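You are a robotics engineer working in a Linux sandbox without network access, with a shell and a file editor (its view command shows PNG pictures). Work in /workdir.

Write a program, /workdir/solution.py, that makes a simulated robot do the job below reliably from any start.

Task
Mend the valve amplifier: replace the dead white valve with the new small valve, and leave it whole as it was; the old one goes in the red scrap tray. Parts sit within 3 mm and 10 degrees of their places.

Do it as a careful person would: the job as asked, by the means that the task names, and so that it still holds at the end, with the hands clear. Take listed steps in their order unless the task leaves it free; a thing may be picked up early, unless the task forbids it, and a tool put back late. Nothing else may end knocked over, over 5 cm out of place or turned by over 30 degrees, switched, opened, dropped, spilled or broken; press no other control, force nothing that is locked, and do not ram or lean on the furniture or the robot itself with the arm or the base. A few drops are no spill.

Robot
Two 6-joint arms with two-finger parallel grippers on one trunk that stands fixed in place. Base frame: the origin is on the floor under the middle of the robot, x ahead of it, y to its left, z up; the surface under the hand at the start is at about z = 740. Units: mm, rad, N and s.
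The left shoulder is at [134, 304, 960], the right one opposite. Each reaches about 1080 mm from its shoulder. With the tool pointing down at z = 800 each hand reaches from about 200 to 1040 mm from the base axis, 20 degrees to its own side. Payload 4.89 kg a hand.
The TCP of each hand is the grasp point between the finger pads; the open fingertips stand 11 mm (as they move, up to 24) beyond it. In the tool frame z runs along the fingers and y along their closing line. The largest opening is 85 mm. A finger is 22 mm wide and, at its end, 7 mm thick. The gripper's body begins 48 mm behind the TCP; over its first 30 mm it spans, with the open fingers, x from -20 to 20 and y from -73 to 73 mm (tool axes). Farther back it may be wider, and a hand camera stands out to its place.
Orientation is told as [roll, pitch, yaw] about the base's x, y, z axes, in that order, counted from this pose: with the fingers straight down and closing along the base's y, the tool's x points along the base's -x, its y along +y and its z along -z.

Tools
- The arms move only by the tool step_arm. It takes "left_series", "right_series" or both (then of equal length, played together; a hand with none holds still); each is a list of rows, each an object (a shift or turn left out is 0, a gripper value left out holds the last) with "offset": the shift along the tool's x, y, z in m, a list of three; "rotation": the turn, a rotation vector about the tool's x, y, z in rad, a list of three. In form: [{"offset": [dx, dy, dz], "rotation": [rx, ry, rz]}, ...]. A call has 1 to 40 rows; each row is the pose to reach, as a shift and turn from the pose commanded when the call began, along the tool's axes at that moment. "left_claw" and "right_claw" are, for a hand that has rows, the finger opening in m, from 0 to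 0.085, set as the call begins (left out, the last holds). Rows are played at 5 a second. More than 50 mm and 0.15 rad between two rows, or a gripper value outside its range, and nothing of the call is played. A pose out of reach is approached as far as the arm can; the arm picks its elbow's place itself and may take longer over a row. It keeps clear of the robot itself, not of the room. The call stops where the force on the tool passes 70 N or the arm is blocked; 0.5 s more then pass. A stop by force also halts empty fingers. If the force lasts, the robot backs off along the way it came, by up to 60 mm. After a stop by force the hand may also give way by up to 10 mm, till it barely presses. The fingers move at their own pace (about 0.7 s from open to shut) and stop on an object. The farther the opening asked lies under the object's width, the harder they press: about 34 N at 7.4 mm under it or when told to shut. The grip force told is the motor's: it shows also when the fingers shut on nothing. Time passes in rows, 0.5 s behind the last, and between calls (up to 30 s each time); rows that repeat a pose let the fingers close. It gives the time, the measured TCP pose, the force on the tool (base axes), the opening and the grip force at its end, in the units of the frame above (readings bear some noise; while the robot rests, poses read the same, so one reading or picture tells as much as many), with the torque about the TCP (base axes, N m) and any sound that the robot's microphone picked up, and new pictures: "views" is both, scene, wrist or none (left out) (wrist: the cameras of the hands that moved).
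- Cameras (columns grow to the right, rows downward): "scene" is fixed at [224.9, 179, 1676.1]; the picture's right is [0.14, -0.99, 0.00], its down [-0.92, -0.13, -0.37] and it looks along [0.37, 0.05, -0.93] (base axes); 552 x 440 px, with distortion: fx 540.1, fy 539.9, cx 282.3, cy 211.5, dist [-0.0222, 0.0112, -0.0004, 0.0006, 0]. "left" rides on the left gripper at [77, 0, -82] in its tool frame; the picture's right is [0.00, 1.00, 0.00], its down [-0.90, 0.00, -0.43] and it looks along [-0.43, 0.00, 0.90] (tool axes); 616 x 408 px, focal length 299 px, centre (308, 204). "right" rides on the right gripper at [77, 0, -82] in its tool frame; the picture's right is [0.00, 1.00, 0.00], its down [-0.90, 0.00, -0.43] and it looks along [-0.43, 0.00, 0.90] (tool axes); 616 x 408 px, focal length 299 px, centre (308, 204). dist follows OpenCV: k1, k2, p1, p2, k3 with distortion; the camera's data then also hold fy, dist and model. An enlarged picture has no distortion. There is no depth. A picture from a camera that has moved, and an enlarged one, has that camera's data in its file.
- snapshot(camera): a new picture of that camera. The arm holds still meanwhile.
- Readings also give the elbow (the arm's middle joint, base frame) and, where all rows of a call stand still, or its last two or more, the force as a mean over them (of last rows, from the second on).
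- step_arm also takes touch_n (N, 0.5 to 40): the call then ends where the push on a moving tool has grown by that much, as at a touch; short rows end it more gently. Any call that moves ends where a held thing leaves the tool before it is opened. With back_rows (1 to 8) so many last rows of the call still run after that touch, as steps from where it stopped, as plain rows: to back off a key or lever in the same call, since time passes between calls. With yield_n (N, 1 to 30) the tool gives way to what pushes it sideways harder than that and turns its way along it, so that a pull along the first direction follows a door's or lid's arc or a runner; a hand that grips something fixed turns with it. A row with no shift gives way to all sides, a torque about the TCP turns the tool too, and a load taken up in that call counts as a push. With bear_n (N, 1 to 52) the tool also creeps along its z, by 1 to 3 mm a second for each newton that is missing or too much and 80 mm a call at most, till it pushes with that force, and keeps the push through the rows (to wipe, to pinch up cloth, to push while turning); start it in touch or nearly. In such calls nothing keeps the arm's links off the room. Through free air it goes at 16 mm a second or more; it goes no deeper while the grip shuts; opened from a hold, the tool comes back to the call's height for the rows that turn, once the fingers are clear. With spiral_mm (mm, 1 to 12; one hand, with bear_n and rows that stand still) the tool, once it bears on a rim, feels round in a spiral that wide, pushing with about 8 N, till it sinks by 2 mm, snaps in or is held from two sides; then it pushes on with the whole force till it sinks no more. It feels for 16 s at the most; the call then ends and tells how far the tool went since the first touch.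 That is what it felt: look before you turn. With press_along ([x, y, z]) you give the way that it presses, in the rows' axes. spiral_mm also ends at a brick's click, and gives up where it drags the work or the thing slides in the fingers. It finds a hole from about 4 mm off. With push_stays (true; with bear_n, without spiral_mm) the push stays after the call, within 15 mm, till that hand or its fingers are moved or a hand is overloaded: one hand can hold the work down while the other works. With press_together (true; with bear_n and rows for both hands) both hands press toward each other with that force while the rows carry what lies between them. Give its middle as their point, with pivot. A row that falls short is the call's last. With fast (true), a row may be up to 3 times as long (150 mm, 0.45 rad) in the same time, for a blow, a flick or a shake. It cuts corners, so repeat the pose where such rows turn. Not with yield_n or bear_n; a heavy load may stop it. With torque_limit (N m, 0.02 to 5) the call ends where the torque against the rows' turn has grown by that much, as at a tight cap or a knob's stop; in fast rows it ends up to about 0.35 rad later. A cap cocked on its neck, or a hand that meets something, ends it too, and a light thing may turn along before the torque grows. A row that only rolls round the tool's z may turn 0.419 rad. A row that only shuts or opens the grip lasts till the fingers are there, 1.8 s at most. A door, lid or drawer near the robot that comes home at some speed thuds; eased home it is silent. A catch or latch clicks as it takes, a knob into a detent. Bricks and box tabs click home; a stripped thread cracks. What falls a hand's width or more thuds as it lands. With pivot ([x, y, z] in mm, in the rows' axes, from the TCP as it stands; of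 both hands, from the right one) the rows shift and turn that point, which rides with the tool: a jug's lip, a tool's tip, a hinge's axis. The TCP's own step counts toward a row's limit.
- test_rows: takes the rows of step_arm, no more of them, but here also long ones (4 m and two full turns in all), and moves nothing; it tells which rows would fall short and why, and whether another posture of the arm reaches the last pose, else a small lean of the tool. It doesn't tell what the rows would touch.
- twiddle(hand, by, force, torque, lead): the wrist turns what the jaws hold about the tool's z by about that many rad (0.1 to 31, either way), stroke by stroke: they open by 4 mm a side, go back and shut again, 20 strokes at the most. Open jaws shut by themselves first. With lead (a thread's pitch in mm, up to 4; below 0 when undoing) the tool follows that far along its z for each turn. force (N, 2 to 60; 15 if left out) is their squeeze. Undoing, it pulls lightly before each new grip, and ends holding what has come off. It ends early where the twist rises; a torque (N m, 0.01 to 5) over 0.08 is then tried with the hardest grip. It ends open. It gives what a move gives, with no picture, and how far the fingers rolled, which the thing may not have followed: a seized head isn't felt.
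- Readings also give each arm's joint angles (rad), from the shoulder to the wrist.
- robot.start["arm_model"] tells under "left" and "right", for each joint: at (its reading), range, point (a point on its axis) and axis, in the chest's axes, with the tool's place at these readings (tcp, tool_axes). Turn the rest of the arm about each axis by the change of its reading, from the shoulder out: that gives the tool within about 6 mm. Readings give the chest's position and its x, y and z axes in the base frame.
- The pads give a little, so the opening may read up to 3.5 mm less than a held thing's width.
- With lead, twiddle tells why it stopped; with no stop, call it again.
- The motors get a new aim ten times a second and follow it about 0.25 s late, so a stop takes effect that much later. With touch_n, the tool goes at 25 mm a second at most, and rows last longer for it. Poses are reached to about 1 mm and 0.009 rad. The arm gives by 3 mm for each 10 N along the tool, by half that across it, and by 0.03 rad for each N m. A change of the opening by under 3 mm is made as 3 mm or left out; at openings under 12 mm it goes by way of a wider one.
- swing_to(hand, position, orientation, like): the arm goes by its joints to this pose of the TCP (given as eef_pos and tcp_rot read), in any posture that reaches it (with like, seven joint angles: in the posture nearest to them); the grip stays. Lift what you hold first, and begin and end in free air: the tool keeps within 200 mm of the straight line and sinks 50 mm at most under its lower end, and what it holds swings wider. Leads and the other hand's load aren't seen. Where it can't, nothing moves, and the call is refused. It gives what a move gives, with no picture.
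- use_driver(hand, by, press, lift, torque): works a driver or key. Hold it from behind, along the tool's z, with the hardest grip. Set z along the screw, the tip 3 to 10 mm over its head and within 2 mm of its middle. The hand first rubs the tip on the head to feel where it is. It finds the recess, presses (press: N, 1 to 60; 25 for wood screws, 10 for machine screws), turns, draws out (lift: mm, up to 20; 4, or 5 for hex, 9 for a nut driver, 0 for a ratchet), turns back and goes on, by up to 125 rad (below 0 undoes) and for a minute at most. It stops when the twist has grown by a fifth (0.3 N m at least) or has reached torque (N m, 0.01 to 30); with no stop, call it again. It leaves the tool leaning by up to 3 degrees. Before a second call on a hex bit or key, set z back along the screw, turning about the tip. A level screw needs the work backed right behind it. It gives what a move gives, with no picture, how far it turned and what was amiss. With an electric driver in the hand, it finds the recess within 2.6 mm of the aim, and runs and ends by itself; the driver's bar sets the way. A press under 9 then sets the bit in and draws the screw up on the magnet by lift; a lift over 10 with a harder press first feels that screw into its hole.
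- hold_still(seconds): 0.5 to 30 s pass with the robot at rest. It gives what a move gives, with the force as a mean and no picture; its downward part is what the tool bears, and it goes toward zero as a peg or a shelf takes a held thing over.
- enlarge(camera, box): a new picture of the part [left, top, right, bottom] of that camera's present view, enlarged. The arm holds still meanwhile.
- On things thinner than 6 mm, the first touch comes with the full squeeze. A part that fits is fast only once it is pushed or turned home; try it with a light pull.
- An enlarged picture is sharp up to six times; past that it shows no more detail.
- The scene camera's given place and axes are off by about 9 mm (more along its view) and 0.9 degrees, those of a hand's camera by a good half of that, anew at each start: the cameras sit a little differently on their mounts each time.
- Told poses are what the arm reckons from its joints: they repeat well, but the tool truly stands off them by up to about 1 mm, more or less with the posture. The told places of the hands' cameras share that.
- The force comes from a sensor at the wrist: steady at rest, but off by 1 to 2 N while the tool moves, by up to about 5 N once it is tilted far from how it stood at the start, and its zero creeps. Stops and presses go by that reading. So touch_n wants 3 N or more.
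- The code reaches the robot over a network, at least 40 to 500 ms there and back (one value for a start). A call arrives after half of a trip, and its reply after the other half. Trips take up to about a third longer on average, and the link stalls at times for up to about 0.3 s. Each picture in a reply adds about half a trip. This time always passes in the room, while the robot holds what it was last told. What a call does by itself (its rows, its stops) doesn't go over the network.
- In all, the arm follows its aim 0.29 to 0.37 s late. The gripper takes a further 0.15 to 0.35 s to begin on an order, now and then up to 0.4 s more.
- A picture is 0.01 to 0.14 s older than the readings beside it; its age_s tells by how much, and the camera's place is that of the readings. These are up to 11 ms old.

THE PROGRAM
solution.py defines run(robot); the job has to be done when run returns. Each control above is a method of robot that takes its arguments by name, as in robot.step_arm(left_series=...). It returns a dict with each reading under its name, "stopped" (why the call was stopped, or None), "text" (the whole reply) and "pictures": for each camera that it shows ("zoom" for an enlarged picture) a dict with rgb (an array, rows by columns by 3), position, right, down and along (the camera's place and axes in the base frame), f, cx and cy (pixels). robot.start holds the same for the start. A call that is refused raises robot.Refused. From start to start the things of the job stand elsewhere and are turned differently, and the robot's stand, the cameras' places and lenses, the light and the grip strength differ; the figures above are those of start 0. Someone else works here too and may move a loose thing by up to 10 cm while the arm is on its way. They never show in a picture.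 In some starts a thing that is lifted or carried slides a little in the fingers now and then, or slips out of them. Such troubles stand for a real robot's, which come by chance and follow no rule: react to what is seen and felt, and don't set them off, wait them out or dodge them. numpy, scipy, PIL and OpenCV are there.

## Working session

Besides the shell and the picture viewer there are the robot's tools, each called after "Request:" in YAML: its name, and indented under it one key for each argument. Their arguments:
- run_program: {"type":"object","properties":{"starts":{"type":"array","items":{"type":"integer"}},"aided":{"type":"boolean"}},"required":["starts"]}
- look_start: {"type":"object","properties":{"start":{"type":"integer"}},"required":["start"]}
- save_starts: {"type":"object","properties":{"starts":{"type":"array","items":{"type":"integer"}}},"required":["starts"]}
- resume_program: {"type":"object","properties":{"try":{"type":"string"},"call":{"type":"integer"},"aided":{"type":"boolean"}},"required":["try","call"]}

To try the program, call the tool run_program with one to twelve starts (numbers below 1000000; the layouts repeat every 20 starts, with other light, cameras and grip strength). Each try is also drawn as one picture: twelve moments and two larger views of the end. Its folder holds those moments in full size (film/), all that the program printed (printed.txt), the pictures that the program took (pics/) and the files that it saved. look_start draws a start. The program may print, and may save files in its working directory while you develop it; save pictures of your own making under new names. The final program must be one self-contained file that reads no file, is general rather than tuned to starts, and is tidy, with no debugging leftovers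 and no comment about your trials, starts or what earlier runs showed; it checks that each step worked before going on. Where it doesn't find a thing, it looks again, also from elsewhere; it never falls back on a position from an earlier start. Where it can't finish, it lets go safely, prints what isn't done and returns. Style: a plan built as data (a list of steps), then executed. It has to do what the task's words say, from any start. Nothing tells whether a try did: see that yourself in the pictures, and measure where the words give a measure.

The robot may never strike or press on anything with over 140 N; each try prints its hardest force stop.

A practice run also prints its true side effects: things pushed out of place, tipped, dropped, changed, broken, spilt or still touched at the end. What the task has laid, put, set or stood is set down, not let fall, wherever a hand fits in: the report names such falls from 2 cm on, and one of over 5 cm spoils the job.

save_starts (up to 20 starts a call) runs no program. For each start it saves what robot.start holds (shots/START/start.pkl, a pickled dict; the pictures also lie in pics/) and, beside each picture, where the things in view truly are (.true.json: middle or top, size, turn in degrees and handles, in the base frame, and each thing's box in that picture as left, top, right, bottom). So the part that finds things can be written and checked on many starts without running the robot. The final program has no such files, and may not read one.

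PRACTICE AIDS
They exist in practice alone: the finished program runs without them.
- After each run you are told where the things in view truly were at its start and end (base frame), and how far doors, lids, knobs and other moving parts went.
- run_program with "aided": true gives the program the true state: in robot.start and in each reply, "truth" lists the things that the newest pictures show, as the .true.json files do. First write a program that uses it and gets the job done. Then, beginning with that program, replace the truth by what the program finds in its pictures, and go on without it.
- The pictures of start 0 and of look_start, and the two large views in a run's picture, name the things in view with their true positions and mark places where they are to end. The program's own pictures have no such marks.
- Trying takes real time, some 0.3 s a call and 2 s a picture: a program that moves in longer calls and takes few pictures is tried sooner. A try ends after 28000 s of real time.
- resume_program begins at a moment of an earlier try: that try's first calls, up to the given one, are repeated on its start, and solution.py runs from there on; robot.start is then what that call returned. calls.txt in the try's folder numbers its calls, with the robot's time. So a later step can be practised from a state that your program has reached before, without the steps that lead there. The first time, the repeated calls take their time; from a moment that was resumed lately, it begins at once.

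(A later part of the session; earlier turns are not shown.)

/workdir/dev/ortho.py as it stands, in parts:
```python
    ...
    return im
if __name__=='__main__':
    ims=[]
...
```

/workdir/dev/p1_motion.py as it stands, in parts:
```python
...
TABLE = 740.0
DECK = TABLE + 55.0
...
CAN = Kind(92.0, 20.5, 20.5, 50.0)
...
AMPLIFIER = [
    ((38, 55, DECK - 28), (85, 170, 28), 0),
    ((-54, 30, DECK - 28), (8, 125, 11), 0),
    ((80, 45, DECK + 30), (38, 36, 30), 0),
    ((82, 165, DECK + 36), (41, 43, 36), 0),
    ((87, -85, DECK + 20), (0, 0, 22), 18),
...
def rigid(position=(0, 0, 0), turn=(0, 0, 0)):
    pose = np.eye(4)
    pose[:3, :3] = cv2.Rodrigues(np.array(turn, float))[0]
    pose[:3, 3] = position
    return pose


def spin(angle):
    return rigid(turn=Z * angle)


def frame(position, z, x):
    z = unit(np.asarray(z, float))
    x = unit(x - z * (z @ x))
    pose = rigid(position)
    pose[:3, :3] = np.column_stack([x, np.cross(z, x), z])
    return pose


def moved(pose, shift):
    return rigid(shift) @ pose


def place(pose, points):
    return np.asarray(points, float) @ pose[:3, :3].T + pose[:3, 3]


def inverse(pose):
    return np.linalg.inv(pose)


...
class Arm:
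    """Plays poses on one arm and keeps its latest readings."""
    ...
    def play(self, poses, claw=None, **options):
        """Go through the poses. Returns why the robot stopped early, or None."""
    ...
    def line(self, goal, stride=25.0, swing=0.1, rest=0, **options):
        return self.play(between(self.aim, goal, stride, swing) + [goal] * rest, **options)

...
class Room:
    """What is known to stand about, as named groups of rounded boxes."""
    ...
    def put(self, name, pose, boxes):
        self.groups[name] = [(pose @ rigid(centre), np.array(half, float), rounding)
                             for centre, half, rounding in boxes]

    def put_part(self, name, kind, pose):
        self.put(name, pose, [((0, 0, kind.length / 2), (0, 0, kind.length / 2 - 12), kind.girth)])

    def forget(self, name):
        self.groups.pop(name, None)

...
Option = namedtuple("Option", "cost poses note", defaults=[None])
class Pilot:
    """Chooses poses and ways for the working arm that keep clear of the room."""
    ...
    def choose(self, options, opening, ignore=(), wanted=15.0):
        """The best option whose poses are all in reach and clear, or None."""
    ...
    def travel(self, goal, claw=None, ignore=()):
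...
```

View /workdir/pics/m.png

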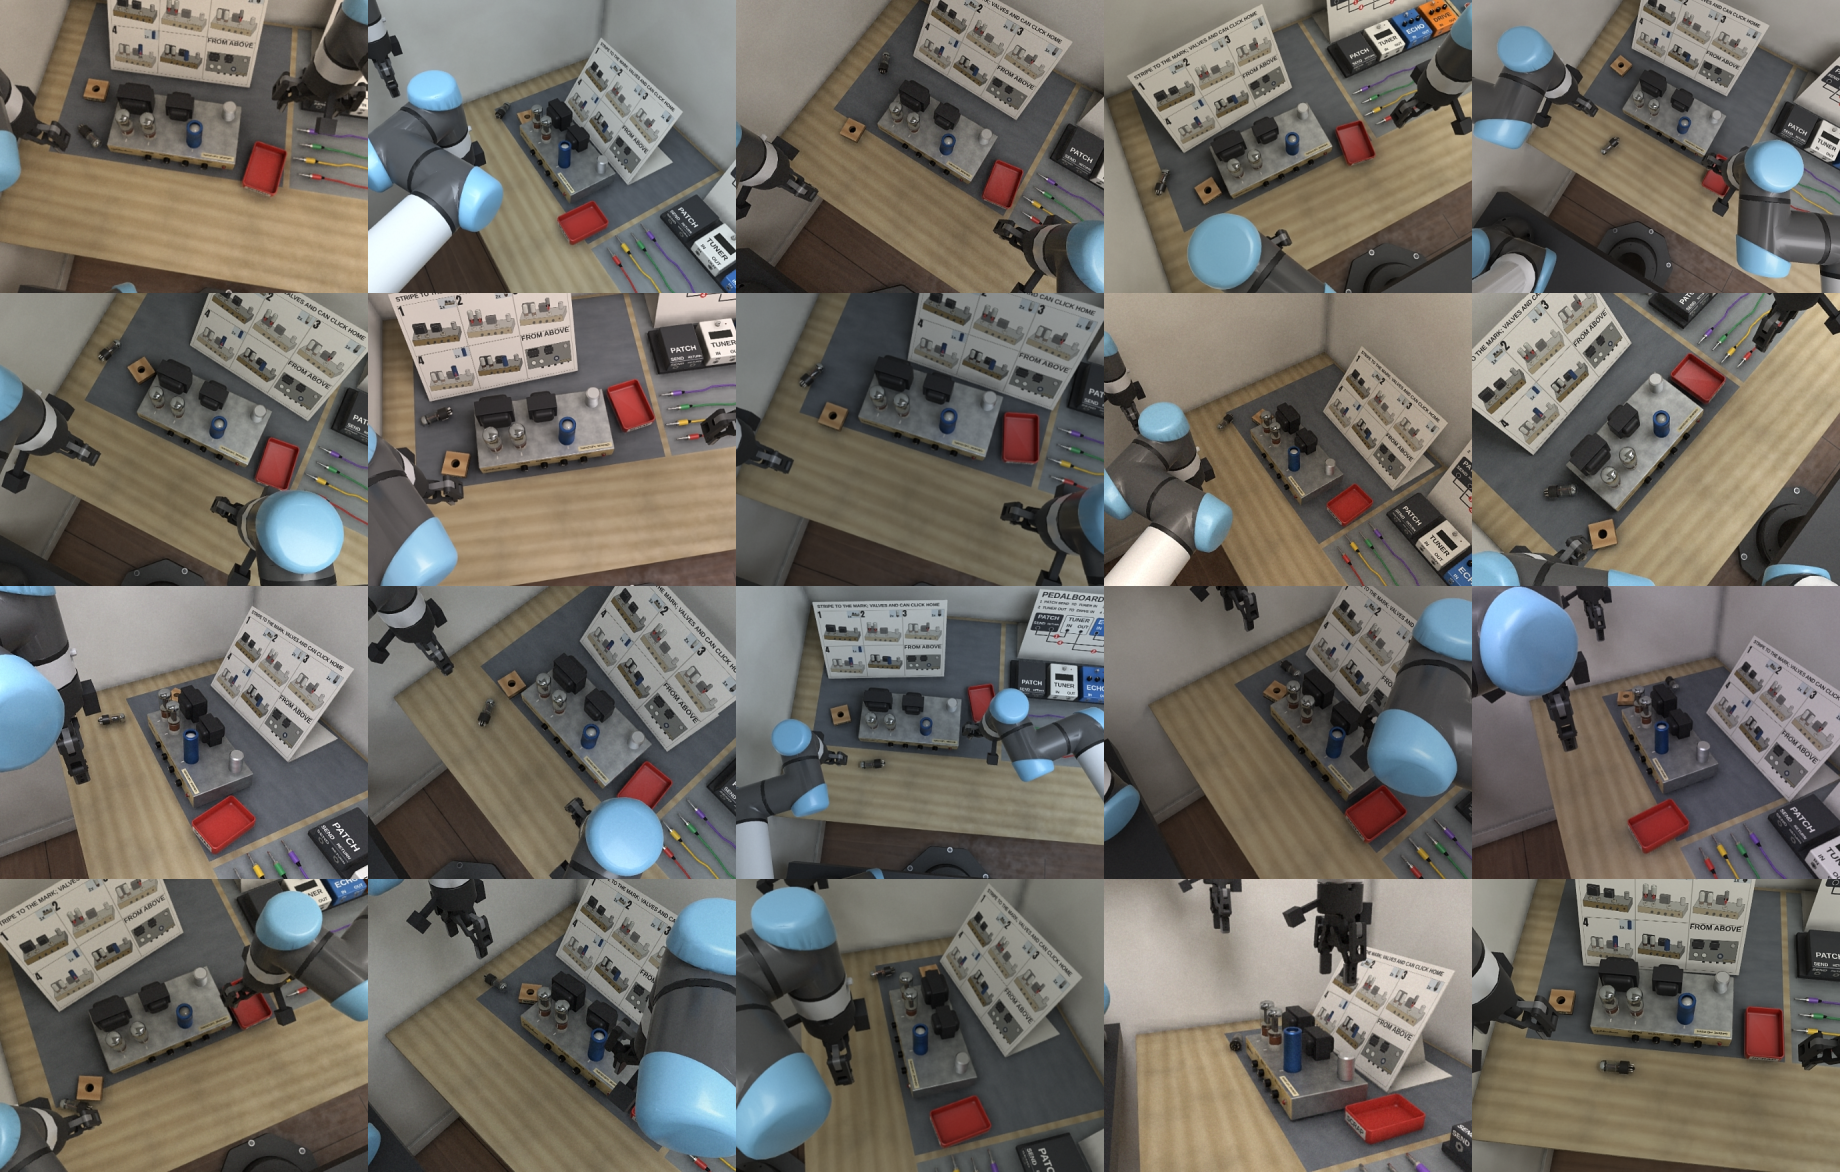

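```bash
cd /workdir && cat > dev/collect.py <<'E'

import pickle
DOWN = rigid(turn=Y * math.pi)
def attitude(yaw, pitch=0.0, roll=0.0):
    return spin(yaw) @ rigid(turn=Y * pitch) @ rigid(turn=X * roll) @ DOWN

def run(robot):
    arm, other, room = Arm(robot, "left"), Arm(robot, "right"), Room()
    P = Pilot(arm, room)
    pic = robot.start["pictures"]["left"]
    mount = inverse(arm.pose) @ frame(pic["position"], pic["along"], pic["right"])
    T = {t["name"]: t for t in robot.start["truth"]}
    log = []
    def shot(name, target=None, radius=None):
        if target is None:
            r = robot.snapshot(camera="left"); p = r["pictures"]["left"]
        else:
            c = place(inverse(arm.pose @ mount), target)
            u, v = np.array([308, 204]) + 299.4 * c[:2] / c[2]
            h = min(204, max(34, 299.4 * radius / c[2])); w = h * 616 / 408
            u = min(max(u, w), 616 - w); v = min(max(v, h), 408 - h)
            r = robot.enlarge(camera="left", box=[int(u - w), int(v - h), int(u + w), int(v + h)]); p = r["pictures"]["zoom"]
        for t in r.get("truth", []): T[t["name"]] = t
        log.append(dict(name=name, pic=p, tool=arm.pose, opening=arm.opening, angles=arm.angles))
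    def viewpoint(target, distance, att):
        cam = att @ mount
        return moved(att, np.asarray(target, float) - distance * cam[:3, 2] - cam[:3, 3])
    def look(target, distance, yaw=0.0, pitch=0.445, roll=0.0):
        opts = [Option(abs(a) + 2 * abs(b) + 2 * abs(c), [viewpoint(target, distance, attitude(yaw + a, pitch + b, roll + c))], (a, b, c))
                for a in (0, .5, -.5, 1, -1) for b in (0, -.2, -.4, -.6) for c in (0, .2, -.2, .4)]
        o = P.choose(opts, 85)
        if o is None:
            print("no look", target, yaw); return False
        try:
            P.travel(o.poses[0], 85)
        except Trouble as e:
            print("trouble", target, yaw, e); return False
        arm.play([arm.aim] * 1)
        if o.note != (0, 0, 0): print("look", np.round(target), yaw, o.note)
        return True
    other.line(moved(attitude(0), [420, -350, 1100]), 45, 0.14)
    room.put("unknown", np.eye(4), [((900, 200, 800), (600, 600, 205), 0)])
    look([680, 170, TABLE], 470, pitch=0.25); shot("over")
    c = np.array(T["blue shielding can"]["centre"]) * [1, 1, 0]
    look(c + [40, 250, TABLE], 430, pitch=0.35, roll=0.1); shot("left")
    look(c + [40, -90, TABLE], 430, pitch=0.35); shot("right")
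    room.forget("unknown")
    room.put("amp", rigid(c), AMPLIFIER); room.put("wall", rigid(c), [((0, 985, 1000), (2000, 500, 1000), 0)])
    room.put_part("can", CAN, rigid(c + Z * DECK))
    lf = T["valve leaflet"]
    room.put("card", rigid([*lf["centre"][:2], TABLE], Z * math.radians(lf["yaw"] + 90)) @ rigid([-96, 0, 0], Y * 0.46), [((10, 0, 148), (10, 210, 148), 0)])
    top = c + Z * (DECK + 60)
    for i, (d, yaw, pitch) in enumerate([(190, -1.6, 0), (300, -0.8, 0.3), (190, 0, 0), (260, 0.8, -0.4), (190, 1.6, 0)]):
        if look(top, d, yaw, pitch): shot("cal%d" % i, top, 65)
    for name, key, rad in (("valve", "new small valve", 80), ("block", "valve block", 70), ("tray", "red scrap tray", 120)):
        if key in T:
            t = np.array(T[key]["centre"])
            if look(t, 240, pitch=0.35): shot(name, t, rad)
        else:
            print("unseen", key)
    print("t", arm.reading["t"])
    pickle.dump((log, T, mount), open("data.pkl", "wb"))
E
cat dev/p1_motion.py dev/collect.py > solution.py
```

```text
(no output)
```

Request:
run_program:
  starts: [0,1]
  aided: true

```text
start 0: the program ran to its end; ended at 45 s after 34 calls; force stops 0; side effects: none; picture: runs/009_start0/film.png
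truly, at the start (base frame, mm): big power valve middle [575.0, 332.0, 848.0], turned -90.0 degrees; big power valve middle [575.0, 392.0, 848.0], turned -90.0 degrees; new small valve middle [561.0, 504.0, 756.0], turned -46.0 degrees; blue shielding can middle [575.0, 215.0, 841.0], turned -90.0 degrees; dead white valve middle [575.0, 215.0, 839.0], turned -90.0 degrees; scrap tray top [541.0, 18.0, 744.0], turned -101.0 degrees; red scrap tray middle [541.0, 18.0, 756.0], turned -101.0 degrees; yellow jack plug middle [588.0, -93.0, 747.0], turned 179.0 degrees; red jack plug middle [544.0, -111.0, 747.0], turned 179.0 degrees; green jack plug middle [632.0, -109.0, 747.0], turned 179.0 degrees; purple jack plug middle [676.0, -99.0, 747.0], turned 179.0 degrees; valve amplifier chassis middle [606.0, 270.0, 803.0], turned -90.0 degrees; valve block middle [705.0, 522.0, 751.0], turned -90.0 degrees
truly, at the end (base frame, mm): big power valve middle [575.0, 332.0, 848.0], turned -90.0 degrees; big power valve middle [575.0, 392.0, 848.0], turned -90.0 degrees; new small valve middle [561.0, 504.0, 756.0], turned -46.0 degrees; blue shielding can middle [575.0, 215.0, 841.0], turned -90.0 degrees; dead white valve middle [575.0, 215.0, 839.0], turned -90.0 degrees; scrap tray top [541.0, 18.0, 744.0], turned -101.0 degrees; red scrap tray middle [541.0, 18.0, 756.0], turned -101.0 degrees; yellow jack plug middle [588.0, -93.0, 747.0], turned 179.0 degrees; red jack plug middle [544.0, -111.0, 747.0], turned 179.0 degrees; green jack plug middle [632.0, -109.0, 747.0], turned 179.0 degrees; purple jack plug middle [676.0, -99.0, 747.0], turned 179.0 degrees; valve amplifier chassis middle [606.0, 270.0, 803.0], turned -90.0 degrees; valve leaflet middle [885.0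, 291.0, 873.0], turned -89.0 degrees; pedalboard middle [808.0, -310.0, 781.0], turned -90.0 degrees
t 44.6

start 1: the program ran to its end; ended at 38 s after 31 calls; force stops 0; side effects: none; picture: runs/009_start1/film.png
truly, at the start (base frame, mm): big power valve middle [825.0, 232.0, 848.0], turned -90.0 degrees; big power valve middle [825.0, 292.0, 848.0], turned -90.0 degrees; new small valve middle [772.0, 471.0, 756.0], turned 113.0 degrees; blue shielding can middle [825.0, 115.0, 841.0], turned -90.0 degrees; dead white valve middle [825.0, 115.0, 839.0], turned -90.0 degrees; scrap tray top [773.0, -78.0, 744.0], turned -92.0 degrees
truly, at the end (base frame, mm): big power valve middle [825.0, 232.0, 848.0], turned -90.0 degrees; big power valve middle [825.0, 292.0, 848.0], turned -90.0 degrees; new small valve middle [772.0, 471.0, 756.0], turned 113.0 degrees; blue shielding can middle [825.0, 115.0, 841.0], turned -90.0 degrees; dead white valve middle [825.0, 115.0, 839.0], turned -90.0 degrees; scrap tray top [773.0, -78.0, 744.0], turned -92.0 degrees; valve block middle [835.0, 392.0, 751.0], turned -98.0 degrees; valve amplifier chassis middle [856.0, 170.0, 803.0], turned -90.0 degrees; valve leaflet middle [1078.0, 178.0, 873.0], turned -91.0 degrees
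look [865. 365. 740.] 0.0 (0, -0.2, 0)
look [865.  25. 740.] 0.0 (0, -0.2, -0.2)
look [825. 115. 855.] -0.8 (0, -0.2, 0)
look [772. 471. 756.] 0.0 (0, 0, 0.2)
trouble [773. -78. 756.] 0.0 there is no free way for the arm
t 38.0
```

```bash
cd /workdir && cat > dev/show.py <<'E'
import pickle,sys,numpy as np,cv2
def grid(ims,cols,scale=1.0,path='/workdir/pics/m.png'):
    ims=[cv2.resize(i,None,fx=scale,fy=scale,interpolation=cv2.INTER_AREA) for i in ims]
    H=max(i.shape[0] for i in ims); W=max(i.shape[1] for i in ims); rows=-(-len(ims)//cols)
    m=np.zeros((H*rows,W*cols,3),np.uint8)
    for k,i in enumerate(ims): m[k//cols*H:k//cols*H+i.shape[0],k%cols*W:k%cols*W+i.shape[1]]=i
    cv2.imwrite(path,m[...,::-1])
if __name__=='__main__':
    log=pickle.load(open(sys.argv[1]+'/data.pkl','rb'))[0]
    ims=[]
    for l in log:
        i=l['pic']['rgb'].copy(); cv2.putText(i,l['name'],(5,20),0,0.7,(255,255,0),2); ims.append(i)
    grid(ims,3,0.8)
E
python dev/show.py runs/009_start0
```

```text
(no output)
```

View /workdir/pics/m.png

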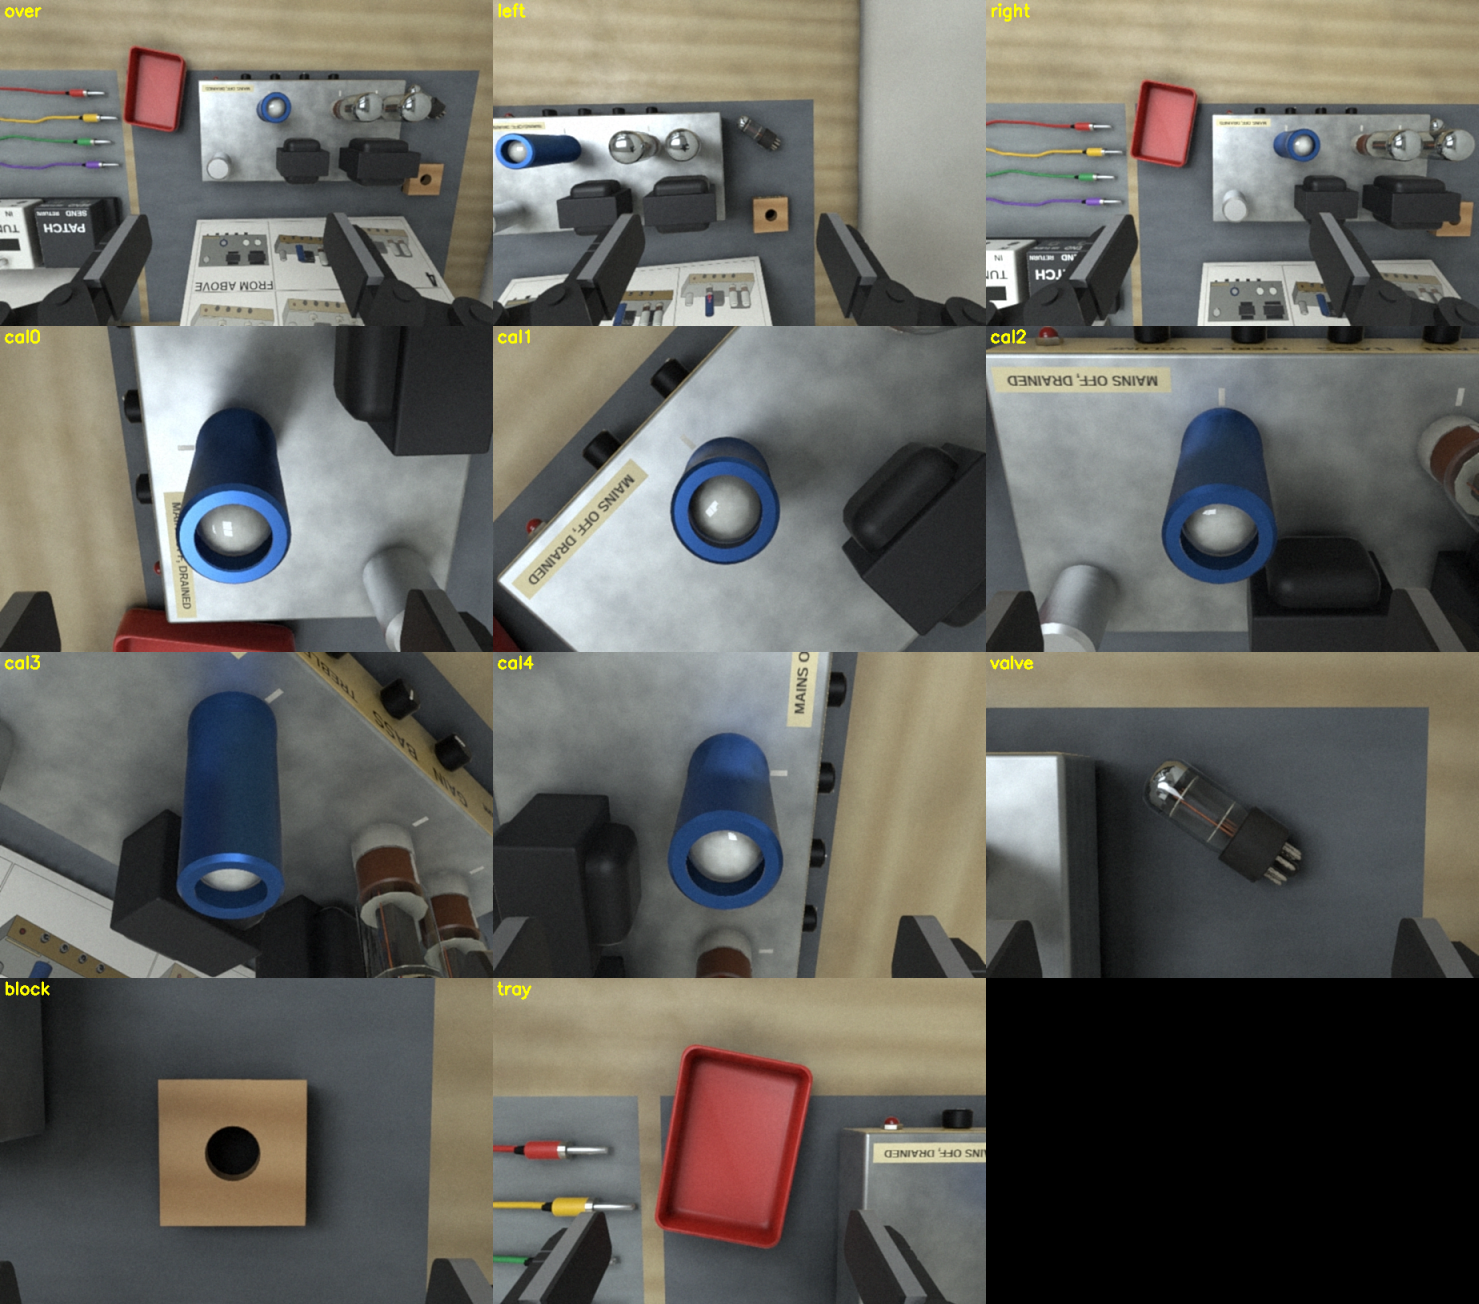

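```bash
cd /workdir && sed -i 's|    room.forget("unknown")|    room.forget("unknown"); P.crossings = [c[:2] + [-170, 0], c[:2] + [-170, 180]]|; s|        if o.note != (0, 0, 0): print.*||' dev/collect.py && cat dev/p1_motion.py dev/collect.py > solution.py
```

```text
(no output)
```

Request:
run_program:
  starts: [2,3,4,5,6,7,8,9,10]
  aided: true

```text
start 2: the program ran to its end; ended at 57 s after 34 calls; force stops 0; side effects: none; picture: runs/010_start2/film.png
truly, at the start (base frame, mm): big power valve middle [725.0, 332.0, 848.0], turned -90.0 degrees; big power valve middle [725.0, 392.0, 848.0], turned -90.0 degrees; new small valve middle [882.0, 558.0, 756.0], turned 102.0 degrees; blue shielding can middle [725.0, 215.0, 841.0], turned -90.0 degrees; dead white valve middle [725.0, 215.0, 839.0], turned -90.0 degrees; scrap tray top [733.0, 14.0, 744.0], turned -81.0 degrees; red jack plug middle [694.0, -111.0, 747.0], turned 179.0 degrees; red scrap tray middle [733.0, 14.0, 756.0], turned -81.0 degrees; yellow jack plug middle [738.0, -93.0, 747.0], turned 179.0 degrees; valve block middle [626.0, 505.0, 751.0], turned -84.0 degrees; green jack plug middle [782.0, -109.0, 747.0], turned 179.0 degrees; purple jack plug middle [826.0, -99.0, 747.0], turned 179.0 degrees
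truly, at the end (base frame, mm): big power valve middle [725.0, 332.0, 848.0], turned -90.0 degrees; big power valve middle [725.0, 392.0, 848.0], turned -90.0 degrees; new small valve middle [882.0, 558.0, 756.0], turned 102.0 degrees; blue shielding can middle [725.0, 215.0, 841.0], turned -90.0 degrees; dead white valve middle [725.0, 215.0, 839.0], turned -90.0 degrees; scrap tray top [733.0, 14.0, 744.0], turned -81.0 degrees; red scrap tray middle [733.0, 14.0, 756.0], turned -81.0 degrees; yellow jack plug middle [738.0, -93.0, 747.0], turned 179.0 degrees; green jack plug middle [782.0, -109.0, 747.0], turned 179.0 degrees; purple jack plug middle [826.0, -99.0, 747.0], turned 179.0 degrees; red jack plug middle [694.0, -111.0, 747.0], turned 179.0 degrees; valve amplifier chassis middle [756.0, 270.0, 803.0], turned -90.0 degrees; pedalboard middle [958.0, -310.0, 781.0], turned -90.0 degrees; valve leaflet middle [1053.0, 282.0, 873.0], turned -92.0 degrees
t 56.2

start 3: the program ran to its end; ended at 54 s after 34 calls; force stops 0; side effects: none; picture: runs/010_start3/film.png
truly, at the start (base frame, mm): big power valve middle [625.0, 332.0, 848.0], turned -90.0 degrees; big power valve middle [625.0, 392.0, 848.0], turned -90.0 degrees; new small valve middle [721.0, 613.0, 756.0], turned 40.0 degrees; blue shielding can middle [625.0, 215.0, 841.0], turned -90.0 degrees; dead white valve middle [625.0, 215.0, 839.0], turned -90.0 degrees; scrap tray top [566.0, 22.0, 744.0], turned -100.0 degrees; red scrap tray middle [566.0, 22.0, 756.0], turned -100.0 degrees; red jack plug middle [594.0, -111.0, 747.0], turned 179.0 degrees; yellow jack plug middle [638.0, -93.0, 747.0], turned 179.0 degrees; green jack plug middle [682.0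, -109.0, 747.0], turned 179.0 degrees
truly, at the end (base frame, mm): big power valve middle [625.0, 332.0, 848.0], turned -90.0 degrees; big power valve middle [625.0, 392.0, 848.0], turned -90.0 degrees; new small valve middle [721.0, 613.0, 756.0], turned 40.0 degrees; blue shielding can middle [625.0, 215.0, 841.0], turned -90.0 degrees; dead white valve middle [625.0, 215.0, 839.0], turned -90.0 degrees; scrap tray top [566.0, 22.0, 744.0], turned -100.0 degrees; red scrap tray middle [566.0, 22.0, 756.0], turned -100.0 degrees; yellow jack plug middle [638.0, -93.0, 747.0], turned 179.0 degrees; red jack plug middle [594.0, -111.0, 747.0], turned 179.0 degrees; green jack plug middle [682.0, -109.0, 747.0], turned 179.0 degrees; purple jack plug middle [726.0, -99.0, 747.0], turned 179.0 degrees; valve amplifier chassis middle [656.0, 270.0, 803.0], turned -90.0 degrees; pedalboard middle [858.0, -310.0, 781.0], turned -90.0 degrees; valve leaflet middle [909.0, 328.0, 873.0], turned -82.0 degrees
t 52.8

start 4: the program ran to its end; ended at 51 s after 34 calls; force stops 0; side effects: none; picture: runs/010_start4/film.png
truly, at the start (base frame, mm): big power valve middle [675.0, 232.0, 848.0], turned -90.0 degrees; big power valve middle [675.0, 292.0, 848.0], turned -90.0 degrees; new small valve middle [495.0, 314.0, 756.0], turned -118.0 degrees; blue shielding can middle [675.0, 115.0, 841.0], turned -90.0 degrees; dead white valve middle [675.0, 115.0, 839.0], turned -90.0 degrees; scrap tray top [602.0, -85.0, 744.0], turned -88.0 degrees; red scrap tray middle [602.0, -85.0, 756.0], turned -88.0 degrees; red jack plug middle [644.0, -211.0, 747.0], turned 179.0 degrees; yellow jack plug middle [688.0, -193.0, 747.0], turned 179.0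 degrees; valve amplifier chassis middle [706.0, 170.0, 803.0], turned -90.0 degrees; green jack plug middle [732.0, -209.0, 747.0], turned 179.0 degrees; valve block middle [783.0, 444.0, 751.0], turned -100.0 degrees; purple jack plug middle [776.0, -199.0, 747.0], turned 179.0 degrees
truly, at the end (base frame, mm): big power valve middle [675.0, 232.0, 848.0], turned -90.0 degrees; big power valve middle [675.0, 292.0, 848.0], turned -90.0 degrees; new small valve middle [495.0, 314.0, 756.0], turned -118.0 degrees; blue shielding can middle [675.0, 115.0, 841.0], turned -90.0 degrees; dead white valve middle [675.0, 115.0, 839.0], turned -90.0 degrees; scrap tray top [602.0, -85.0, 744.0], turned -88.0 degrees; red scrap tray middle [602.0, -85.0, 756.0], turned -88.0 degrees; yellow jack plug middle [688.0, -193.0, 747.0], turned 179.0 degrees; red jack plug middle [644.0, -211.0, 747.0], turned 179.0 degrees; green jack plug middle [732.0, -209.0, 747.0], turned 179.0 degrees; purple jack plug middle [776.0, -199.0, 747.0], turned 179.0 degrees; valve amplifier chassis middle [706.0, 170.0, 803.0], turned -90.0 degrees; pedalboard middle [908.0, -410.0, 781.0], turned -90.0 degrees
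t 50.8

start 5: the program ran to its end; ended at 43 s after 34 calls; force stops 0; side effects: none; picture: runs/010_start5/film.png
truly, at the start (base frame, mm): big power valve middle [675.0, 232.0, 848.0], turned -90.0 degrees; big power valve middle [675.0, 292.0, 848.0], turned -90.0 degrees; new small valve middle [771.0, 514.0, 756.0], turned 62.0 degrees; blue shielding can middle [675.0, 115.0, 841.0], turned -90.0 degrees; dead white valve middle [675.0, 115.0, 839.0], turned -90.0 degrees; scrap tray top [674.0, -74.0, 744.0], turned -84.0 degrees; red scrap tray middle [674.0, -74.0, 756.0], turned -84.0 degrees
truly, at the end (base frame, mm): big power valve middle [675.0, 232.0, 848.0], turned -90.0 degrees; big power valve middle [675.0, 292.0, 848.0], turned -90.0 degrees; new small valve middle [771.0, 514.0, 756.0], turned 62.0 degrees; blue shielding can middle [675.0, 115.0, 841.0], turned -90.0 degrees; dead white valve middle [675.0, 115.0, 839.0], turned -90.0 degrees; scrap tray top [674.0, -74.0, 744.0], turned -84.0 degrees; red scrap tray middle [674.0, -74.0, 756.0], turned -84.0 degrees; yellow jack plug middle [688.0, -193.0, 747.0], turned 179.0 degrees; green jack plug middle [732.0, -209.0, 747.0], turned 179.0 degrees; red jack plug middle [644.0, -211.0, 747.0], turned 179.0 degrees; purple jack plug middle [776.0, -199.0, 747.0], turned 179.0 degrees; valve amplifier chassis middle [706.0, 170.0, 803.0], turned -90.0 degrees; valve leaflet middle [961.0, 85.0, 873.0], turned -99.0 degrees; pedalboard middle [908.0, -410.0, 781.0], turned -90.0 degrees
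t 42.9

start 6: the program ran to its end; ended at 48 s after 34 calls; force stops 0; side effects: none; picture: runs/010_start6/film.png
truly, at the start (base frame, mm): big power valve middle [625.0, 332.0, 848.0], turned -90.0 degrees; big power valve middle [625.0, 392.0, 848.0], turned -90.0 degrees; new small valve middle [751.0, 545.0, 756.0], turned -177.0 degrees; blue shielding can middle [625.0, 215.0, 841.0], turned -90.0 degrees; dead white valve middle [625.0, 215.0, 839.0], turned -90.0 degrees; scrap tray top [704.0, 27.0, 744.0], turned -80.0 degrees; valve block middle [610.0, 503.0, 751.0], turned -106.0 degrees; red jack plug middle [594.0, -111.0, 747.0], turned 179.0 degrees; yellow jack plug middle [638.0, -93.0, 747.0], turned 179.0 degrees; valve amplifier chassis middle [656.0, 270.0, 803.0], turned -90.0 degrees; green jack plug middle [682.0, -109.0, 747.0], turned 179.0 degrees
truly, at the end (base frame, mm): big power valve middle [625.0, 332.0, 848.0], turned -90.0 degrees; big power valve middle [625.0, 392.0, 848.0], turned -90.0 degrees; new small valve middle [751.0, 545.0, 756.0], turned -177.0 degrees; blue shielding can middle [625.0, 215.0, 841.0], turned -90.0 degrees; dead white valve middle [625.0, 215.0, 839.0], turned -90.0 degrees; scrap tray top [704.0, 27.0, 744.0], turned -80.0 degrees; red scrap tray middle [704.0, 27.0, 756.0], turned -80.0 degrees; purple jack plug middle [726.0, -99.0, 747.0], turned 179.0 degrees; green jack plug middle [682.0, -109.0, 747.0], turned 179.0 degrees; yellow jack plug middle [638.0, -93.0, 747.0], turned 179.0 degrees; red jack plug middle [594.0, -111.0, 747.0], turned 179.0 degrees; valve amplifier chassis middle [656.0, 270.0, 803.0], turned -90.0 degrees; pedalboard middle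 [858.0, -310.0, 781.0], turned -90.0 degrees; valve leaflet middle [916.0, 364.0, 873.0], turned -85.0 degrees; patch plan card middle [1019.0, -310.0, 883.0], turned -90.0 degrees
t 47.6

start 7: the program ran to its end; ended at 56 s after 34 calls; force stops 0; side effects: none; picture: runs/010_start7/film.png
truly, at the start (base frame, mm): big power valve middle [675.0, 282.0, 848.0], turned -90.0 degrees; big power valve middle [675.0, 342.0, 848.0], turned -90.0 degrees; new small valve middle [710.0, 562.0, 756.0], turned 55.0 degrees; blue shielding can middle [675.0, 165.0, 841.0], turned -90.0 degrees; dead white valve middle [675.0, 165.0, 839.0], turned -90.0 degrees; scrap tray top [715.0, -25.0, 744.0], turned -76.0 degrees; valve block middle [618.0, 462.0, 751.0], turned -92.0 degrees; red jack plug middle [644.0, -161.0, 747.0], turned 179.0 degrees; red scrap tray middle [715.0, -25.0, 756.0], turned -76.0 degrees; yellow jack plug middle [688.0, -143.0, 747.0], turned 179.0 degrees
truly, at the end (base frame, mm): big power valve middle [675.0, 282.0, 848.0], turned -90.0 degrees; big power valve middle [675.0, 342.0, 848.0], turned -90.0 degrees; new small valve middle [710.0, 562.0, 756.0], turned 55.0 degrees; blue shielding can middle [675.0, 165.0, 841.0], turned -90.0 degrees; dead white valve middle [675.0, 165.0, 839.0], turned -90.0 degrees; scrap tray top [715.0, -25.0, 744.0], turned -76.0 degrees; red scrap tray middle [715.0, -25.0, 756.0], turned -76.0 degrees; yellow jack plug middle [688.0, -143.0, 747.0], turned 179.0 degrees; purple jack plug middle [776.0, -149.0, 747.0], turned 179.0 degrees; green jack plug middle [732.0, -159.0, 747.0], turned 179.0 degrees; red jack plug middle [644.0, -161.0, 747.0], turned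 179.0 degrees; valve leaflet middle [926.0, 115.0, 873.0], turned -92.0 degrees; valve amplifier chassis middle [706.0, 220.0, 803.0], turned -90.0 degrees; pedalboard middle [908.0, -360.0, 781.0], turned -90.0 degrees
t 55.1

start 8: the program ran to its end; ended at 42 s after 34 calls; force stops 0; side effects: none; picture: runs/010_start8/film.png
truly, at the start (base frame, mm): big power valve middle [825.0, 232.0, 848.0], turned -90.0 degrees; big power valve middle [825.0, 292.0, 848.0], turned -90.0 degrees; new small valve middle [728.0, 454.0, 756.0], turned -76.0 degrees; blue shielding can middle [825.0, 115.0, 841.0], turned -90.0 degrees; dead white valve middle [825.0, 115.0, 839.0], turned -90.0 degrees; scrap tray top [909.0, -87.0, 744.0], turned -85.0 degrees
truly, at the end (base frame, mm): big power valve middle [825.0, 232.0, 848.0], turned -90.0 degrees; big power valve middle [825.0, 292.0, 848.0], turned -90.0 degrees; blue shielding can middle [825.0, 115.0, 841.0], turned -90.0 degrees; dead white valve middle [825.0, 115.0, 839.0], turned -90.0 degrees; scrap tray top [909.0, -87.0, 744.0], turned -85.0 degrees; red scrap tray middle [909.0, -87.0, 756.0], turned -85.0 degrees; yellow jack plug middle [838.0, -193.0, 747.0], turned 179.0 degrees; green jack plug middle [882.0, -209.0, 747.0], turned 179.0 degrees; purple jack plug middle [926.0, -199.0, 747.0], turned 179.0 degrees; red jack plug middle [794.0, -211.0, 747.0], turned 179.0 degrees; valve amplifier chassis middle [856.0, 170.0, 803.0], turned -90.0 degrees; valve leaflet middle [1170.0, 89.0, 873.0], turned -91.0 degrees; pedalboard middle [1058.0, -410.0, 781.0], turned -90.0 degrees
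t 41.7

start 9: the program ran to its end; ended at 51 s after 34 calls; force stops 0; side effects: none; picture: runs/010_start9/film.png
truly, at the start (base frame, mm): big power valve middle [575.0, 282.0, 848.0], turned -90.0 degrees; big power valve middle [575.0, 342.0, 848.0], turned -90.0 degrees; new small valve middle [673.0, 445.0, 756.0], turned -54.0 degrees; blue shielding can middle [575.0, 165.0, 841.0], turned -90.0 degrees; dead white valve middle [575.0, 165.0, 839.0], turned -90.0 degrees; scrap tray top [605.0, -24.0, 744.0], turned -88.0 degrees; valve block middle [518.0, 453.0, 751.0], turned -126.0 degrees; red scrap tray middle [605.0, -24.0, 756.0], turned -88.0 degrees; red jack plug middle [544.0, -161.0, 747.0], turned 179.0 degrees; yellow jack plug middle [588.0, -143.0, 747.0], turned 179.0 degrees; green jack plug middle [632.0, -159.0, 747.0], turned 179.0 degrees; purple jack plug middle [676.0, -149.0, 747.0], turned 179.0 degrees; valve amplifier chassis middle [606.0, 220.0, 803.0], turned -90.0 degrees
truly, at the end (base frame, mm): big power valve middle [575.0, 282.0, 848.0], turned -90.0 degrees; big power valve middle [575.0, 342.0, 848.0], turned -90.0 degrees; new small valve middle [673.0, 445.0, 756.0], turned -54.0 degrees; blue shielding can middle [575.0, 165.0, 841.0], turned -90.0 degrees; dead white valve middle [575.0, 165.0, 839.0], turned -90.0 degrees; scrap tray top [605.0, -24.0, 744.0], turned -88.0 degrees; red scrap tray middle [605.0, -24.0, 756.0], turned -88.0 degrees; yellow jack plug middle [588.0, -143.0, 747.0], turned 179.0 degrees; purple jack plug middle [676.0, -149.0, 747.0], turned 179.0 degrees; green jack plug middle [632.0, -159.0, 747.0], turned 179.0 degrees; red jack plug middle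 [544.0, -161.0, 747.0], turned 179.0 degrees; valve amplifier chassis middle [606.0, 220.0, 803.0], turned -90.0 degrees; valve leaflet middle [908.0, 223.0, 873.0], turned -86.0 degrees; pedalboard middle [808.0, -360.0, 781.0], turned -90.0 degrees
t 50.1

start 10: the program ran to its end; ended at 44 s after 31 calls; force stops 0; side effects: none; picture: runs/010_start10/film.png
truly, at the start (base frame, mm): big power valve middle [825.0, 232.0, 848.0], turned -90.0 degrees; big power valve middle [825.0, 292.0, 848.0], turned -90.0 degrees; new small valve middle [679.0, 409.0, 756.0], turned 68.0 degrees; blue shielding can middle [825.0, 115.0, 841.0], turned -90.0 degrees; dead white valve middle [825.0, 115.0, 839.0], turned -90.0 degrees; scrap tray top [822.0, -74.0, 744.0], turned -78.0 degrees; red scrap tray middle [822.0, -74.0, 756.0], turned -78.0 degrees
truly, at the end (base frame, mm): big power valve middle [825.0, 232.0, 848.0], turned -90.0 degrees; big power valve middle [825.0, 292.0, 848.0], turned -90.0 degrees; new small valve middle [679.0, 409.0, 756.0], turned 68.0 degrees; blue shielding can middle [825.0, 115.0, 841.0], turned -90.0 degrees; dead white valve middle [825.0, 115.0, 839.0], turned -90.0 degrees; scrap tray top [822.0, -74.0, 744.0], turned -78.0 degrees; valve block middle [912.0, 426.0, 751.0], turned -60.0 degrees; valve amplifier chassis middle [856.0, 170.0, 803.0], turned -90.0 degrees; valve leaflet middle [1162.0, 245.0, 873.0], turned -86.0 degrees
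trouble [822. -74. 756.] 0.0 there is no free way for the arm
t 43.8
```

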